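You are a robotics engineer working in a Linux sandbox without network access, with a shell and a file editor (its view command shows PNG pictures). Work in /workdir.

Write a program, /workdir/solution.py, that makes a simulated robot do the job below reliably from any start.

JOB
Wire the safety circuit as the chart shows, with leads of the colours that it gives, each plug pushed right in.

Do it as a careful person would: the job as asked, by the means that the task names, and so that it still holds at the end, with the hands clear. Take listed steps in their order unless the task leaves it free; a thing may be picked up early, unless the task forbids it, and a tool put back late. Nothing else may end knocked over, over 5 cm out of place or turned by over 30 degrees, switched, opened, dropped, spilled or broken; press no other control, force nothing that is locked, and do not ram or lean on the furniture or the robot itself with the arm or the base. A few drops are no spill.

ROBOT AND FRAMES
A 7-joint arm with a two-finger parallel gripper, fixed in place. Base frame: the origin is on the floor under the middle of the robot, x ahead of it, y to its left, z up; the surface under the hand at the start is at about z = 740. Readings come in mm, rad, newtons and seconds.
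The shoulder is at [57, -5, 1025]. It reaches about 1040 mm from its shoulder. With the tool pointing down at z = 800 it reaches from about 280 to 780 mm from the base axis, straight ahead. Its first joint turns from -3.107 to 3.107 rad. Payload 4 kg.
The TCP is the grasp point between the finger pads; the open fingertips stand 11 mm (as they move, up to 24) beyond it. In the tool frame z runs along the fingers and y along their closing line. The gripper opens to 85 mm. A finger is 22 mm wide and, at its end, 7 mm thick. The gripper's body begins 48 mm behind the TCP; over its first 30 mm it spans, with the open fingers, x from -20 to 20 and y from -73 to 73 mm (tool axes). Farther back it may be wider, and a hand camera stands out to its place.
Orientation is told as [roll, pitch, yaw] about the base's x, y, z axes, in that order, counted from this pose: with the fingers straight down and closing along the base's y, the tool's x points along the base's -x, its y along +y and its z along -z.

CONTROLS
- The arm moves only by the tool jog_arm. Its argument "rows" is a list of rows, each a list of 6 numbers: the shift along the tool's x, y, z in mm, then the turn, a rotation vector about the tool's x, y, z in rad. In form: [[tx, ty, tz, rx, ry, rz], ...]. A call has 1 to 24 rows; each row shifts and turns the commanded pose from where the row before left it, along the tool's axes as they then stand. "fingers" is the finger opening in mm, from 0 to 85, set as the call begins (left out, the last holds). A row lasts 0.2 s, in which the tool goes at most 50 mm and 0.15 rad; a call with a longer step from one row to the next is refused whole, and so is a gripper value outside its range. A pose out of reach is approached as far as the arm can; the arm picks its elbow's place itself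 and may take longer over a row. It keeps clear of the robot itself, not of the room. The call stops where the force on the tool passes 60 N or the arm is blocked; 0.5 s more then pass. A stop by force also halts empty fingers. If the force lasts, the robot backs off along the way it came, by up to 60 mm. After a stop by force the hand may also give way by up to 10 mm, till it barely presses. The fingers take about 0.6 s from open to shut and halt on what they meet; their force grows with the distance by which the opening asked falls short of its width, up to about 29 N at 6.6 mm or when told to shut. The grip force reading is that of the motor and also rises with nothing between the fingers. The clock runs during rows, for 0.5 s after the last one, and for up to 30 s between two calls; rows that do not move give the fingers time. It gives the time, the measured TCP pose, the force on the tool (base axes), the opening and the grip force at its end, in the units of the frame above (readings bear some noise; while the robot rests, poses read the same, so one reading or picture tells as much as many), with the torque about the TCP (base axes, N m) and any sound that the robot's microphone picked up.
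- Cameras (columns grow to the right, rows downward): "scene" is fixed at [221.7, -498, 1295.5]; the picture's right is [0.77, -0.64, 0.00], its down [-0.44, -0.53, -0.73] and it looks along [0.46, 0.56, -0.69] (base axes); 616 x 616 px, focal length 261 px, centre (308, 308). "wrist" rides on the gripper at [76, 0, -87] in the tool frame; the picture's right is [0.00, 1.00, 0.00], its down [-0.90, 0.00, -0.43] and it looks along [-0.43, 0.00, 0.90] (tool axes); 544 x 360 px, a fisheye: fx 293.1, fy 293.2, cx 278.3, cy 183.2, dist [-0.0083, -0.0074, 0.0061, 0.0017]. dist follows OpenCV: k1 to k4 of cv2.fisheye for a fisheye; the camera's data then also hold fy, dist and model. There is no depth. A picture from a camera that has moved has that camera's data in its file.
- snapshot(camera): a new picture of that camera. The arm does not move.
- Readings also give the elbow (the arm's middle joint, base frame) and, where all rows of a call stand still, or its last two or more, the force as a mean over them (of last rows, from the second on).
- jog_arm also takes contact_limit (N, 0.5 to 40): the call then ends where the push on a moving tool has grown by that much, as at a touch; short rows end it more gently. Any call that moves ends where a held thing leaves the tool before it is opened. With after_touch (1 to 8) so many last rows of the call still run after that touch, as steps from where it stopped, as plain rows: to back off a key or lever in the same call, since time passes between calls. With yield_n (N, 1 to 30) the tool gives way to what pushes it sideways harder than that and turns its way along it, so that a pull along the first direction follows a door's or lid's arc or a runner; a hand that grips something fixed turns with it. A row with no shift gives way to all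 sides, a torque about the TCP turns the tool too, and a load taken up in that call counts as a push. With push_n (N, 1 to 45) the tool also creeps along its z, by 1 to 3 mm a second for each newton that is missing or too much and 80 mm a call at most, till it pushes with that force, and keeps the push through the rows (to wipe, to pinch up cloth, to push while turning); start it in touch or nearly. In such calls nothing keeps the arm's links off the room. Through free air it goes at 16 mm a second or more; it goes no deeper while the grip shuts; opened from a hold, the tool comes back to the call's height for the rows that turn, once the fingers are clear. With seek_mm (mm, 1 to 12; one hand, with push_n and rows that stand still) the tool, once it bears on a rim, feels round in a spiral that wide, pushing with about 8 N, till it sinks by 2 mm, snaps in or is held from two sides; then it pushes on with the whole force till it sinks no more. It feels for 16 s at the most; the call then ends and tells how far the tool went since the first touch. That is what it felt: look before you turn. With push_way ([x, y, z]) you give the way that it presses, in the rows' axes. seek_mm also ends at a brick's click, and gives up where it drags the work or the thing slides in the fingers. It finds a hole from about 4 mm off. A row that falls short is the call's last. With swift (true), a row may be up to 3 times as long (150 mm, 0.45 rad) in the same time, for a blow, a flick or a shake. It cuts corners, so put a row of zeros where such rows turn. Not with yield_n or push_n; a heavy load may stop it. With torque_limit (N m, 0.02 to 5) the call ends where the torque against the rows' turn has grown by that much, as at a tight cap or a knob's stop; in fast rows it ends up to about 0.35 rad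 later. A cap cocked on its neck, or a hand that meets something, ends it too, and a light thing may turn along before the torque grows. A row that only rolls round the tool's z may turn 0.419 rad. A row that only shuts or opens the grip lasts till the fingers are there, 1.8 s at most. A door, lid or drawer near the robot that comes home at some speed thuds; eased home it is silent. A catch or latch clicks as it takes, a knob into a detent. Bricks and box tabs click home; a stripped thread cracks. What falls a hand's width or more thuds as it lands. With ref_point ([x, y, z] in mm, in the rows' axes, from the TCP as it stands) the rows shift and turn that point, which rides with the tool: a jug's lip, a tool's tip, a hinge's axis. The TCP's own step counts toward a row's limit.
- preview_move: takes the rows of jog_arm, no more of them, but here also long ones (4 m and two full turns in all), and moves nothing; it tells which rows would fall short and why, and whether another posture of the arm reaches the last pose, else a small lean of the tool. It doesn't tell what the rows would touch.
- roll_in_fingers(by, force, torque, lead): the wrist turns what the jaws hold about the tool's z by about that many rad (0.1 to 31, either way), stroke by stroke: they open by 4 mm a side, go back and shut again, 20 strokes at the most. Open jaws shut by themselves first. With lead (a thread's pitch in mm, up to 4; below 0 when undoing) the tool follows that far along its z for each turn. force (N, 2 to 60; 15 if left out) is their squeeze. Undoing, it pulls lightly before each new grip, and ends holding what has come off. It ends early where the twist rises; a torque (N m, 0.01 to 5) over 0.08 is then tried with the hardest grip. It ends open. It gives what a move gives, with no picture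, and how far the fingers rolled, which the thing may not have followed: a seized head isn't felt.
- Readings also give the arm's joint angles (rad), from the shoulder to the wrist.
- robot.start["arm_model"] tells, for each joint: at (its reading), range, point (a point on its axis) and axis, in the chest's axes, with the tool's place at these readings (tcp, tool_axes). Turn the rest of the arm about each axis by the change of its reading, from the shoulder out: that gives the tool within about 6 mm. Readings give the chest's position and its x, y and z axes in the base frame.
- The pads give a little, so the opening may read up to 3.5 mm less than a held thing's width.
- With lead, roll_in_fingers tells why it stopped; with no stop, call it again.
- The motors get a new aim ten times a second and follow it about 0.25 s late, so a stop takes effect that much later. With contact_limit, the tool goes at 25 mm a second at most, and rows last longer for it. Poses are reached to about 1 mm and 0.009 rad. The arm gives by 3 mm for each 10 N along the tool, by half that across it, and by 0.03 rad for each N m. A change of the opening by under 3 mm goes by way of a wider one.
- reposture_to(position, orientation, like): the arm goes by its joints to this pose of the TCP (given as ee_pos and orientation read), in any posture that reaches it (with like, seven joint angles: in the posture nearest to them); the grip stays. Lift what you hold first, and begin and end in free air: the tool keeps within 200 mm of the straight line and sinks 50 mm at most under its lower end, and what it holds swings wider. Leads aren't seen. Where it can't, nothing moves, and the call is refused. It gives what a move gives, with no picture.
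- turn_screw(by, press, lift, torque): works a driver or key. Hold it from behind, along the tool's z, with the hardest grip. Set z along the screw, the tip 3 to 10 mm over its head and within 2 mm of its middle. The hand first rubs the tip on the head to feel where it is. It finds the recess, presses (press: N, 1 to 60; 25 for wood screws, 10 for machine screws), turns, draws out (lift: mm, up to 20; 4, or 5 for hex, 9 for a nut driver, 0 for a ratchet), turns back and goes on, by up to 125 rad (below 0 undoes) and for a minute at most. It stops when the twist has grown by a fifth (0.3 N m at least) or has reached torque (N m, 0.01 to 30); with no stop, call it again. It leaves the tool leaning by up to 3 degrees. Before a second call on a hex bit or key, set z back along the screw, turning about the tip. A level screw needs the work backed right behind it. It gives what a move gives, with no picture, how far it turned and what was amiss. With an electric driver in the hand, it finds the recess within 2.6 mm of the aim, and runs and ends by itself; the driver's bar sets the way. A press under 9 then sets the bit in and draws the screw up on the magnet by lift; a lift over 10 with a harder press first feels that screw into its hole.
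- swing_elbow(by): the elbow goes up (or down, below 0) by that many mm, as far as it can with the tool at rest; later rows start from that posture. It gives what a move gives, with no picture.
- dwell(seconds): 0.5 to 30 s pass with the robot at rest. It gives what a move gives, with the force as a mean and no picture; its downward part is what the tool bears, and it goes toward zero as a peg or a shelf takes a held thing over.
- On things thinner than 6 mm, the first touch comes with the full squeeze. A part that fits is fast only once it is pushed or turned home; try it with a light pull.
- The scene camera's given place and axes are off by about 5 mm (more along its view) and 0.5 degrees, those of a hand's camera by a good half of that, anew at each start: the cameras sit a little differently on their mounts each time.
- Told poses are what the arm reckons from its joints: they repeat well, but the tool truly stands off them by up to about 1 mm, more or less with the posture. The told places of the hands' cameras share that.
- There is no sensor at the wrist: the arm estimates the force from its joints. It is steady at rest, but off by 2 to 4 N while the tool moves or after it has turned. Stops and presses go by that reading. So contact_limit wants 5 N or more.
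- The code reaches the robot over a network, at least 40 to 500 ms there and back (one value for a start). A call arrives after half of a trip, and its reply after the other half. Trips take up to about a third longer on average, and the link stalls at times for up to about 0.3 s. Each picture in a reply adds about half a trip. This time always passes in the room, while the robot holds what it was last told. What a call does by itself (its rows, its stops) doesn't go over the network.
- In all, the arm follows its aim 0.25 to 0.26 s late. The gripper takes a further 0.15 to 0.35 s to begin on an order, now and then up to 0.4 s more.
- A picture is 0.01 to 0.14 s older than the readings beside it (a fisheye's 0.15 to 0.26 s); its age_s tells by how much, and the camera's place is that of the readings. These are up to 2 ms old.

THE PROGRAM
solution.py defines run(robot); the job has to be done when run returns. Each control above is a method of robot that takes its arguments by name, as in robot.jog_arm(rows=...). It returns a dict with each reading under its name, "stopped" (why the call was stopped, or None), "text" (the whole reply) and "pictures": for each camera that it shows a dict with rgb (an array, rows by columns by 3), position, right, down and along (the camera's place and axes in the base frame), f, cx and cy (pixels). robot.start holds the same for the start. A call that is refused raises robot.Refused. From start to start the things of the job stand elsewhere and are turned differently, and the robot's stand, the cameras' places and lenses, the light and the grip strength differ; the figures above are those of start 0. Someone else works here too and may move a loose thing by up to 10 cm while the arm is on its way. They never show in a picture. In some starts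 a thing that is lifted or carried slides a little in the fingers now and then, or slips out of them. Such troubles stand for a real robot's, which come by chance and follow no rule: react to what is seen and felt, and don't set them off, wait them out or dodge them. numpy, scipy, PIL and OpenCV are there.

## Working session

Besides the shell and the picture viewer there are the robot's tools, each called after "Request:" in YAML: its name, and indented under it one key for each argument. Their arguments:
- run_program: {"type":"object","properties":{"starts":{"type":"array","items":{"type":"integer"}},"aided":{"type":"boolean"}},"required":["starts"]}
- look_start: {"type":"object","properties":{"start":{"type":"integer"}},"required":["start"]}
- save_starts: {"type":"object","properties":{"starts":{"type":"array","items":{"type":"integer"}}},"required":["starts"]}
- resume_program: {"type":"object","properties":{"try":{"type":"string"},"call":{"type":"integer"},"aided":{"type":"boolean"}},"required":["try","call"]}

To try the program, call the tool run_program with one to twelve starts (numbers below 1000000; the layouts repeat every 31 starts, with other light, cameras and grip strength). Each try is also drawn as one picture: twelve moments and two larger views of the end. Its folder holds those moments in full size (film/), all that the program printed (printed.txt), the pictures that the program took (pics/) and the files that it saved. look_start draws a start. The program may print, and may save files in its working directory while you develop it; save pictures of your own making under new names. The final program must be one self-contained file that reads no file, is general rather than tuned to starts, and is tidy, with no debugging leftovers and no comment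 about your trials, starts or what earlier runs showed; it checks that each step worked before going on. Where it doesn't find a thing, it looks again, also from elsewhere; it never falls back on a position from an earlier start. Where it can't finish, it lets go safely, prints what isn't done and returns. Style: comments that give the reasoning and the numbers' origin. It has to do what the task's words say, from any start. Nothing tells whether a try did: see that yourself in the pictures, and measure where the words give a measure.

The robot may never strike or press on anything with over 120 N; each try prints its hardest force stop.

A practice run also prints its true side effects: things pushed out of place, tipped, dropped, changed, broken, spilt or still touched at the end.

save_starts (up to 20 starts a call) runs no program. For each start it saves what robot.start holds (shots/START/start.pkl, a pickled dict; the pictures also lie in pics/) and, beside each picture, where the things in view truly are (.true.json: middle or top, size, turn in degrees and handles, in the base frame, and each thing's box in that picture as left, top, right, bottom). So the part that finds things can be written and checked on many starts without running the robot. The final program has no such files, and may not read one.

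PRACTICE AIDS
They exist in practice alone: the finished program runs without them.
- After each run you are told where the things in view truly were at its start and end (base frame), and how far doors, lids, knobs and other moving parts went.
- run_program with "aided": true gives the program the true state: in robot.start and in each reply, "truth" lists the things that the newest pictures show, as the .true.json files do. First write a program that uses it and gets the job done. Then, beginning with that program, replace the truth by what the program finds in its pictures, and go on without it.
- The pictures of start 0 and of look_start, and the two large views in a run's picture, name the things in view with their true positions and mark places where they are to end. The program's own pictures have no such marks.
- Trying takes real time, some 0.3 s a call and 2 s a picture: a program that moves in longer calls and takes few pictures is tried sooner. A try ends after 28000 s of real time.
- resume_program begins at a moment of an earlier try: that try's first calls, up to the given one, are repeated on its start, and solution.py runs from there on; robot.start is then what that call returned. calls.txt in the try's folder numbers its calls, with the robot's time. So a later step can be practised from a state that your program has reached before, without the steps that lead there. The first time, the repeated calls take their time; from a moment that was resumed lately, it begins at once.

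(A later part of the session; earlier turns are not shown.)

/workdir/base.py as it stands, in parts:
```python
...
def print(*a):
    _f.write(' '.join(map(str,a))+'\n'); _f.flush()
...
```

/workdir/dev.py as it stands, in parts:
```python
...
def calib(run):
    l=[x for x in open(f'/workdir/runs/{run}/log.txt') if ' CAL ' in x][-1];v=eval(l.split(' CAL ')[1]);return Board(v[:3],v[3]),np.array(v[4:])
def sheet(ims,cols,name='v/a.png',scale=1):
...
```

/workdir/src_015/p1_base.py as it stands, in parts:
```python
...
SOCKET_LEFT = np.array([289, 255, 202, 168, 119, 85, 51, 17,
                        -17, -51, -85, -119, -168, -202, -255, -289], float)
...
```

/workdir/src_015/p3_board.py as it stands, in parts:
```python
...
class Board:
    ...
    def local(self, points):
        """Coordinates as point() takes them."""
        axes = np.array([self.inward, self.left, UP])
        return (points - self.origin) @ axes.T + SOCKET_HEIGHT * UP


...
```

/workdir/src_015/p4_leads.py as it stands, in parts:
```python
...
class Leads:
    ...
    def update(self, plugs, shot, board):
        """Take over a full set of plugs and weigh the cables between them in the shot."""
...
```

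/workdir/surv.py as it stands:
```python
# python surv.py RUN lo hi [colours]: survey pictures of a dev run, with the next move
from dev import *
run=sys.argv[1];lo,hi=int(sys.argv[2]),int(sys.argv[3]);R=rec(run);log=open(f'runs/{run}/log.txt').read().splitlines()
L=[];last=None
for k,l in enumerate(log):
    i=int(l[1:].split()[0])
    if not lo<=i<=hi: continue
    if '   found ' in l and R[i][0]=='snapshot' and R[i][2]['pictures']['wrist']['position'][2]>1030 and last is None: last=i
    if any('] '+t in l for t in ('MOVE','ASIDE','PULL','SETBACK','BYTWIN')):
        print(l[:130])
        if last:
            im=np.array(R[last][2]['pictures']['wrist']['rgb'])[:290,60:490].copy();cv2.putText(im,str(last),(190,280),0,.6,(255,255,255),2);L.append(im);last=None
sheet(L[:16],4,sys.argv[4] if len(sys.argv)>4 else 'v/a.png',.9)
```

View /workdir/v/a.png

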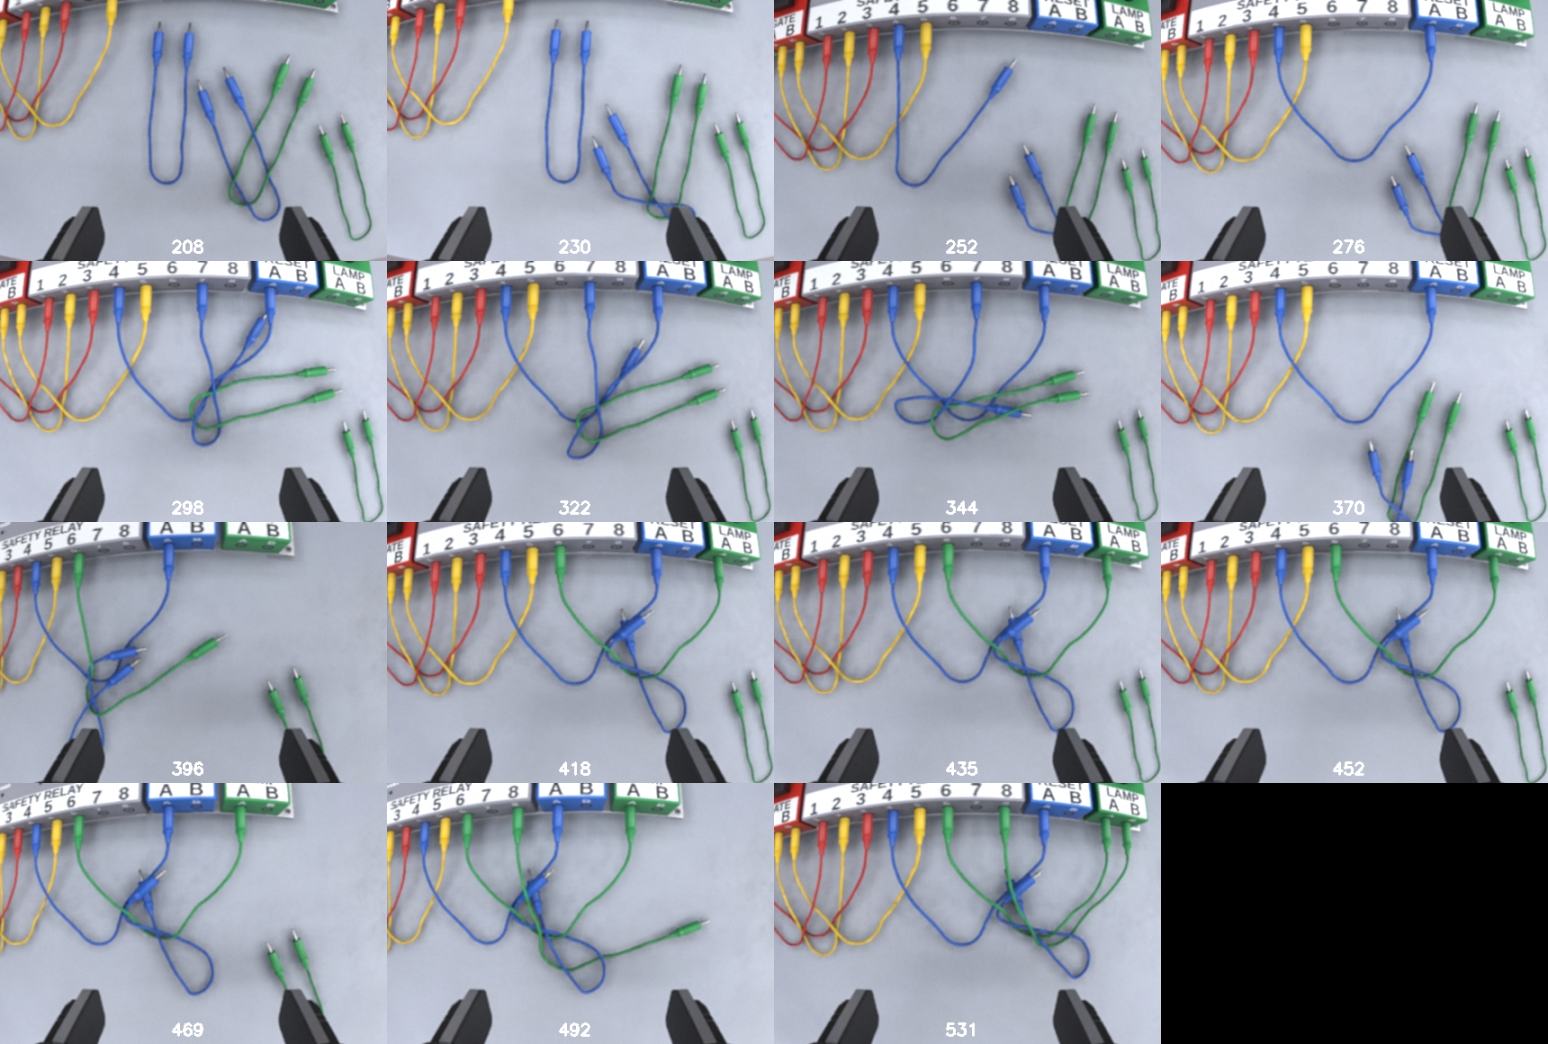

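```bash
cd /workdir && python surv.py 020_start119 290 720 && python surv.py 020_start47 200 520 v/b.png
```

```text
[302 567] MOVE blue [-49.23, -155.27, 6.53] -> 13
[314 584] PULL blue 5 crowding 90.44 shift [-192.66, -21.19, 0.0] turn 0.59
[325 606] MOVE blue [-54.33, -166.2, 6.55] -> 13
[331 615] SETBACK the plug is no longer where it was seen
[339 627] MOVE blue [-52.83, -163.89, 6.54] -> 13
[351 644] PULL blue 21 crowding 35.17 shift [-57.82, -26.15, -0.0] turn 0.45
[362 666] MOVE blue [-110.55, -141.66, 6.56] -> 13
[374 683] PULL blue 21 crowding 0.0 shift [-9.74, -8.68, 0.0] turn 0.96
[386 705] MOVE blue [-169.49, -99.08, 6.54] -> 13
[398 724] PULL blue 5 crowding 52.67 shift [-132.53, -52.35, -0.0] turn 1.5
[408 747] MOVE blue [-238.86, -130.17, 6.52] -> 13
[433 796] MOVE green [-25.38, -217.14, 6.49] -> 9
[451 825] PULL green 7 crowding 0.0 shift [-222.69, 32.87, 0.0] turn -0.46
[461 857] MOVE green [-56.58, -283.08, 6.51] -> 9
[486 909] MOVE green [-147.24, -203.31, 6.51] -> 14
[498 926] PULL green 7 crowding 11.39 shift [-64.13, -27.71, 0.0] turn 0.72
[509 953] MOVE green [-169.93, -172.86, 6.51] -> 14
[521 970] PULL green 7 crowding 13.08 shift [-63.66, -34.06, 0.0] turn 1.01
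[532 994] MOVE green [-177.75, -160.14, 6.51] -> 14
[544 1010] PULL green 13 crowding 29.81 shift [-38.62, -25.05, -0.0] turn -1.5
[554 1034] MOVE green [-277.69, -180.91, 6.49] -> 14
[577 1082] MOVE green [-200.86, -308.26, 6.48] -> 11
[599 1129] MOVE green [-149.77, -334.13, 6.46] -> 15
[638 1195] MOVE blue [-18.38, -168.0, 34.0] -> 12
[645 1210] ASIDE blue [-42.3, -171.19, 62.7] -> [-235.0, -167.1, 7.5]
[649 1224] SETBACK the plug snagged on the way
[653 1229] MOVE blue [-208.45, -179.65, 6.57] -> 12
[678 1276] MOVE blue [-18.26, -202.0, 34.0] -> 13
[713 1330] MOVE green [-18.08, -51.0, 34.0] -> 9
[206 368] MOVE yellow [-130.63, 59.13, 6.57] -> 3
[224 392] PULL yellow 5 crowding 0.0 shift [-125.74, 41.02, 0.0] turn -0.97
[235 416] MOVE yellow [-274.99, 86.18, 6.54] -> 3
[258 463] MOVE yellow [-73.2, 36.67, 6.59] -> 8
[267 478] SETBACK a finger came down on something
[271 484] MOVE yellow [-64.94, 25.83, 6.6] -> 8
[283 501] PULL yellow 15 crowding 0.0 shift [-15.85, 3.75, 0.0] turn 0.84
[294 520] MOVE yellow [-70.59, 21.94, 6.59] -> 8
[307 542] BYTWIN
[307 542] ASIDE yellow [-46.81, 168.83, 33.71] -> [-235.0, 165.52, 7.5]
[313 558] MOVE red [-130.9, 237.37, 6.57] -> 6
[336 604] MOVE red [-130.33, 271.01, 6.56] -> 1
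[358 644] MOVE red [-88.95, 321.46, 6.56] -> 4
[383 690] MOVE red [-83.25, 325.83, 6.52] -> 0
[405 728] MOVE yellow [-74.04, 21.98, 6.59] -> 8
[417 745] PULL yellow 21 crowding 0.0 shift [-120.31, 24.3, 0.0] turn 0.42
[428 768] MOVE yellow [-184.84, 40.96, 6.54] -> 8
[450 809] MOVE yellow [-205.94, 137.02, 6.59] -> 3
[462 836] SETBACK the plug slipped on the way
[466 840] MOVE yellow [-118.78, 153.17, 6.6] -> 3
[478 857] PULL yellow 15 crowding 0.0 shift [-23.8, 9.9, 0.0] turn -1.5
[491 879] MOVE yellow [-146.01, 142.35, 6.6] -> 3
[503 896] PULL yellow 11 crowding 0.0 shift [-28.58, 13.28, -0.0] turn -1.11
[513 914] MOVE yellow [-180.71, 116.09, 6.59] -> 3
```

View /workdir/v/a.png

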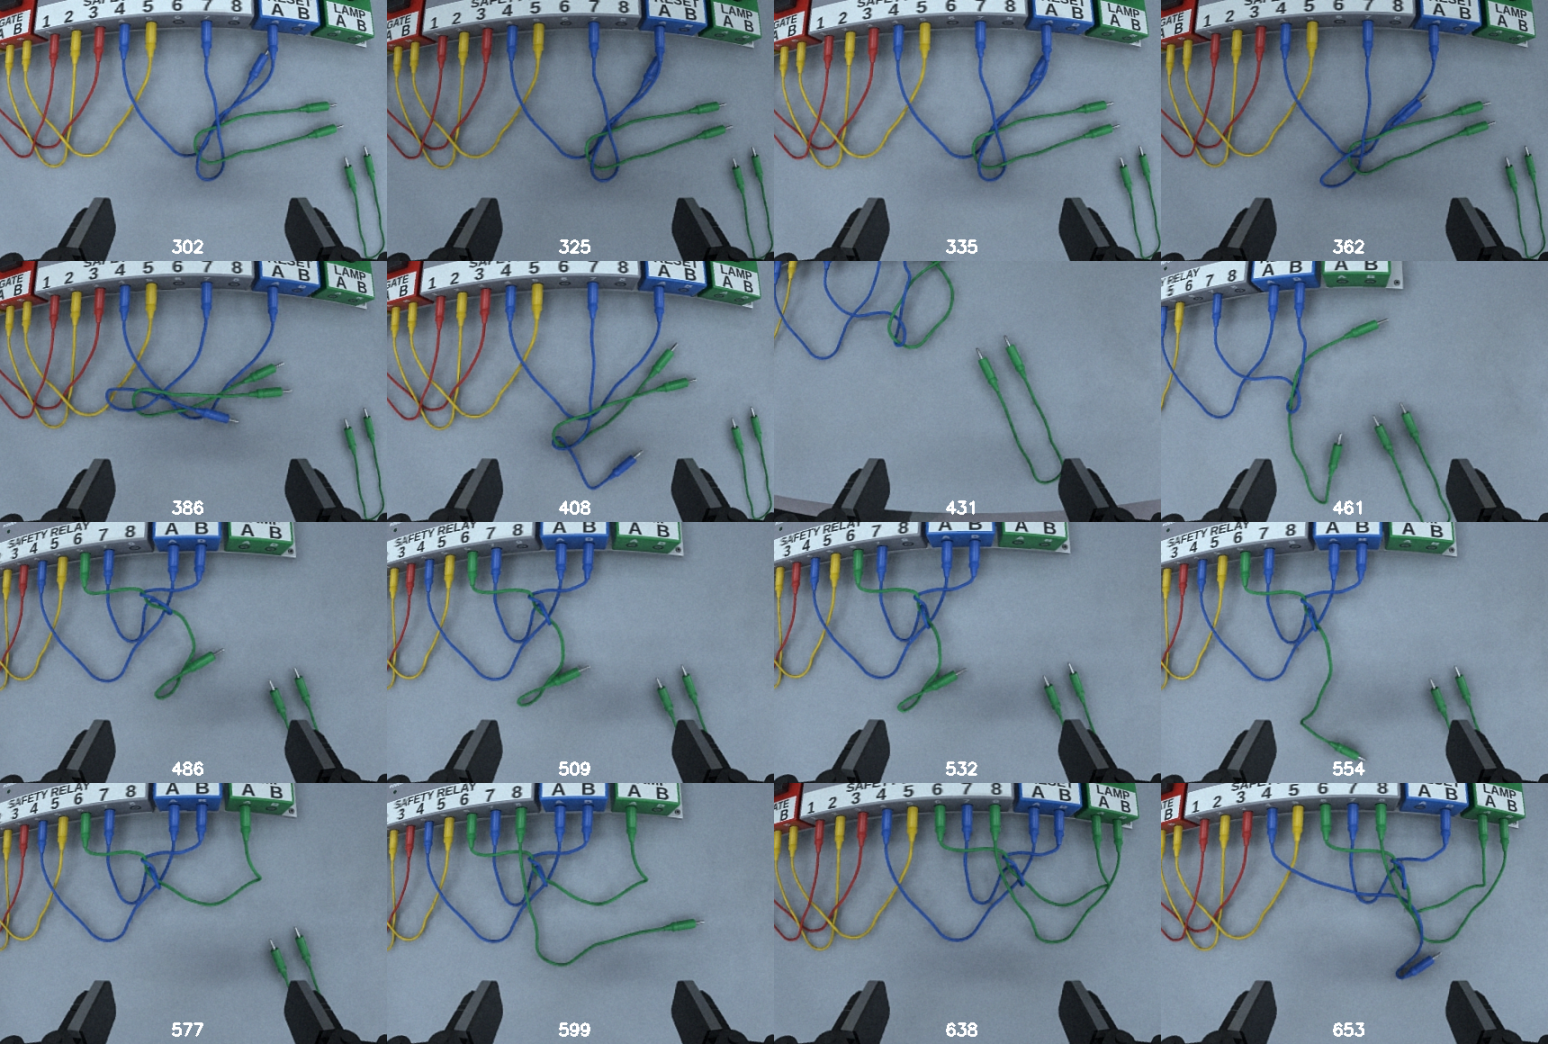

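View /workdir/v/b.png

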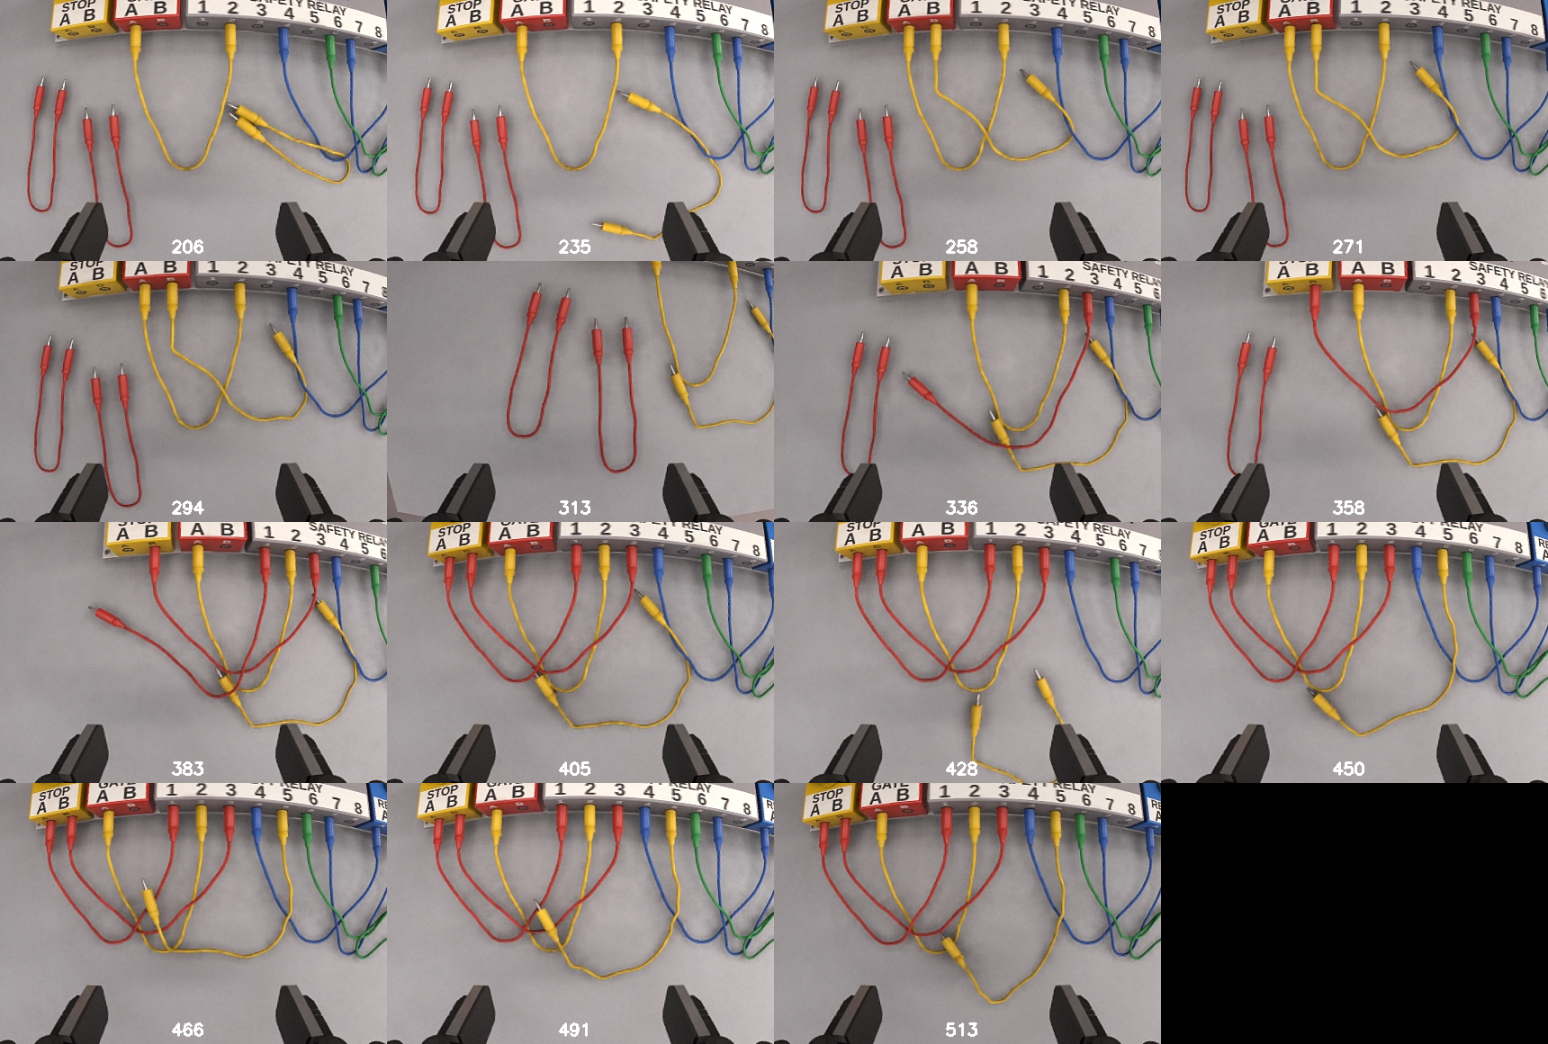

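```bash
cd /workdir && cat > t13.py <<'EOF'
# where does the twin end when the first plug is seated?
from dev import *
import re
D=[]
for d in sorted(sum([glob.glob('runs/'+p+'*') for p in sys.argv[1:]],[])):
    run=d[5:];b,e=calib(run);st={};pend=None;log=open(d+'/log.txt').read().splitlines()
    for k,l in enumerate(log):
        if '] PAIR ' in l:
            col=l.split()[3];m=re.search(r'PAIR \w+ (\[.*?\)\]) (\[\(\[.*)',l);P=eval(m[1]);Q=eval(m[2].replace('inf','1e9'));pr=min(Q,key=lambda q:q[1])[0]
            tw={};[tw.update({a:c,c:a}) for a,c,_ in pr];P=[(s,b.local(np.r_[p,0])[:2],y) for s,p,y in P];st[col]=P,tw
            if pend and pend[0]==col:
                i=[i for i,p in enumerate(P) if p[0]==pend[1]]
                if i:
                    t=P[tw[i[0]]];nx=[x for x in log[k:] if any('] '+w in x for w in ('PULL','SETBACK','PUSH','BYTWIN'))][:1]
                    D.append((run,int(l[1:].split()[0]),*pend,t,bool(nx) and 'PUSH' not in nx[0]))
                pend=None
        elif '] MOVE ' in l:
            col=l.split()[3];p=np.array(eval(re.search(r'\w (\[.*?\]) ->',l)[1]))[:2];s=int(l.split()[-1]);P,tw=st[col]
            i=int(np.argmin([np.linalg.norm(q[1]-p) for q in P]))
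            pend=(col,s,P[i],P[tw[i]],sorted(q[0] for c in st for q in st[c][0] if q[0] is not None)) if P[tw[i]][0] is None else None
            last=(col,i,s)
        elif '] PUSH' in l:
            col,i,s=last;st[col][0][i]=(s,*st[col][0][i][1:])
        elif 'INJECT' in l: pend=None
pickle.dump(D,open('v/twin.pkl','wb'));print(len(D),sum(x[-1] for x in D))
f=lambda p:'(%4d %4d %4d)'%(*p[1],p[2])
for run,i,col,s,a,t,seated,t2,bad in D:
    if bad and run[:3] not in('011','012'): print(run,i,col,s,int(SOCKET_LEFT[s]),'from',f(a),'twin',f(t),'->',f(t2),seated)
EOF
python t13.py 009 010 011 012 020
```

```text
368 56
009_start3 382 green 11 -119 from (-144 -273  -89) twin (-176 -268 -103) -> (-172 -268 -105) [0, 1, 2, 3, 4, 5, 6, 7, 8, 9, 10, 12, 13, 14]
010_start3109 374 yellow 8 -17 from (-181   89  -46) twin (-173  122  148) -> (-154  118  -42) [0, 1, 2, 4, 5, 6, 7, 9, 10, 12, 13, 14]
010_start42 144 yellow 3 168 from (-120   29   18) twin (-108   -7   17) -> ( -87  -17  -40) [1, 2, 5, 6]
010_start43 349 red 6 51 from (-216  196  -41) twin (-162  228  -35) -> (-169  236   68) [0, 2, 3, 4, 5, 7, 8, 9, 10, 12, 13, 14]
020_start119 302 blue 10 -85 from (-220 -134   23) twin (-178 -154   27) -> ( -48 -155  -29) [0, 1, 2, 3, 4, 5, 6, 7, 8, 12]
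020_start119 486 green 9 -51 from ( -56 -283  -66) twin (-228 -243  -14) -> (-147 -203  -59) [0, 1, 2, 3, 4, 5, 6, 7, 8, 10, 12, 13]
020_start150 302 blue 10 -85 from (-224 -134   23) twin (-180 -153   28) -> ( -51 -153  -28) [0, 1, 2, 3, 4, 5, 6, 7, 8, 12]
020_start47 258 yellow 3 168 from (-274   86   74) twin ( -96   53   67) -> ( -73   37   50) [2, 5, 7, 9, 10, 12, 13, 14]
020_start47 450 yellow 8 -17 from (-184   41   29) twin (-223  136   -4) -> (-205  137   44) [0, 1, 2, 4, 5, 6, 7, 9, 10, 12, 13, 14]
020_start55 392 yellow 8 -17 from (-211   60   10) twin (-230  118   16) -> (-196  134   94) [0, 1, 2, 4, 5, 6, 7, 9, 10, 12, 13, 14]
020_start57 304 blue 10 -85 from (-221 -135   21) twin (-179 -154   27) -> ( -49 -154  -29) [0, 1, 2, 3, 4, 5, 6, 7, 8, 12]
020_start57 440 green 9 -51 from ( -73 -245  -67) twin ( -91 -252  -49) -> ( -80 -125 -109) [0, 1, 2, 3, 4, 5, 6, 7, 8, 10, 12, 13]
020_start58 108 red 6 51 from (-151  216   59) twin (-120  185   30) -> (-119  186   51) [2, 5]
020_start88 298 blue 10 -85 from (-223 -135   22) twin (-180 -154   27) -> ( -50 -156  -30) [0, 1, 2, 3, 4, 5, 6, 7, 8, 12]
```

```bash
cd /workdir && grep "found blue" runs/020_start88/log.txt | awk -F'[][ ]' '$2>335 && $2<436' | cut -c1-200; grep "found green" runs/020_start57/log.txt | wc -l;  python surv.py 020_start57 290 540
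```

```text
[344 610]    found blue []
[346 612]    found blue []
[348 614]    found blue []
[350 617]    found blue []
[352 622]    found blue []
[354 625]    found blue []
[356 628]    found blue []
[358 631]    found blue []
[370 658]    found blue [(1.81, [399.0, -146.0, 746.0], -6), (1.8, [414.0, -100.0, 746.0], 12)]
[418 744]    found blue [(1.31, [537.0, -135.0, 746.0], 13)]
[420 746]    found blue [(1.34, [537.0, -134.0, 746.0], 13)]
[422 748]    found blue [(1.41, [548.0, -138.0, 746.0], -53)]
[424 751]    found blue [(1.34, [537.0, -134.0, 746.0], 14)]
[426 756]    found blue [(1.39, [537.0, -135.0, 746.0], 13)]
[428 759]    found blue [(1.25, [548.0, -144.0, 746.0], -61)]
[430 762]    found blue [(1.59, [546.0, -134.0, 746.0], -50)]
[432 765]    found blue [(1.49, [551.0, -140.0, 746.0], -52)]
[435 769]    found blue [(1.34, [538.0, -134.0, 746.0], 13)]
17
[304 525] MOVE blue [-49.34, -153.97, 6.5] -> 13
[316 540] PULL blue 21 crowding 26.81 shift [-58.59, -26.72, -0.0] turn 0.41
[326 559] MOVE blue [-186.55, -69.62, 6.53] -> 13
[338 574] PULL blue 13 crowding 42.39 shift [-152.33, -43.94, -0.0] turn 1.5
[343 583] SETBACK the fingers did not shut on what they went for
[347 588] MOVE blue [-186.39, -79.83, 6.54] -> 13
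[359 607] PULL blue 19 crowding 1.75 shift [-80.85, -51.92, -0.0] turn 1.5
[371 630] MOVE blue [-175.74, -114.02, 6.52] -> 13
[395 681] MOVE green [-73.74, -245.72, 6.54] -> 9
[413 705] SETBACK neither the plug nor its cable can be gripped
[417 711] MOVE green [-73.59, -245.42, 6.53] -> 9
[440 756] MOVE green [-80.64, -124.77, 6.57] -> 14
[452 774] PULL green 7 crowding 69.03 shift [-212.15, -57.12, -0.0] turn 1.5
[457 783] SETBACK the fingers did not shut on what they went for
[461 790] MOVE green [-81.74, -124.37, 6.57] -> 14
[473 808] PULL green 7 crowding 59.39 shift [-210.39, -57.59, -0.0] turn 1.5
[485 836] MOVE green [-233.73, -148.03, 6.44] -> 14
[507 880] MOVE green [-200.64, -308.95, 6.45] -> 11
[529 924] MOVE green [-149.96, -334.91, 6.43] -> 15
```

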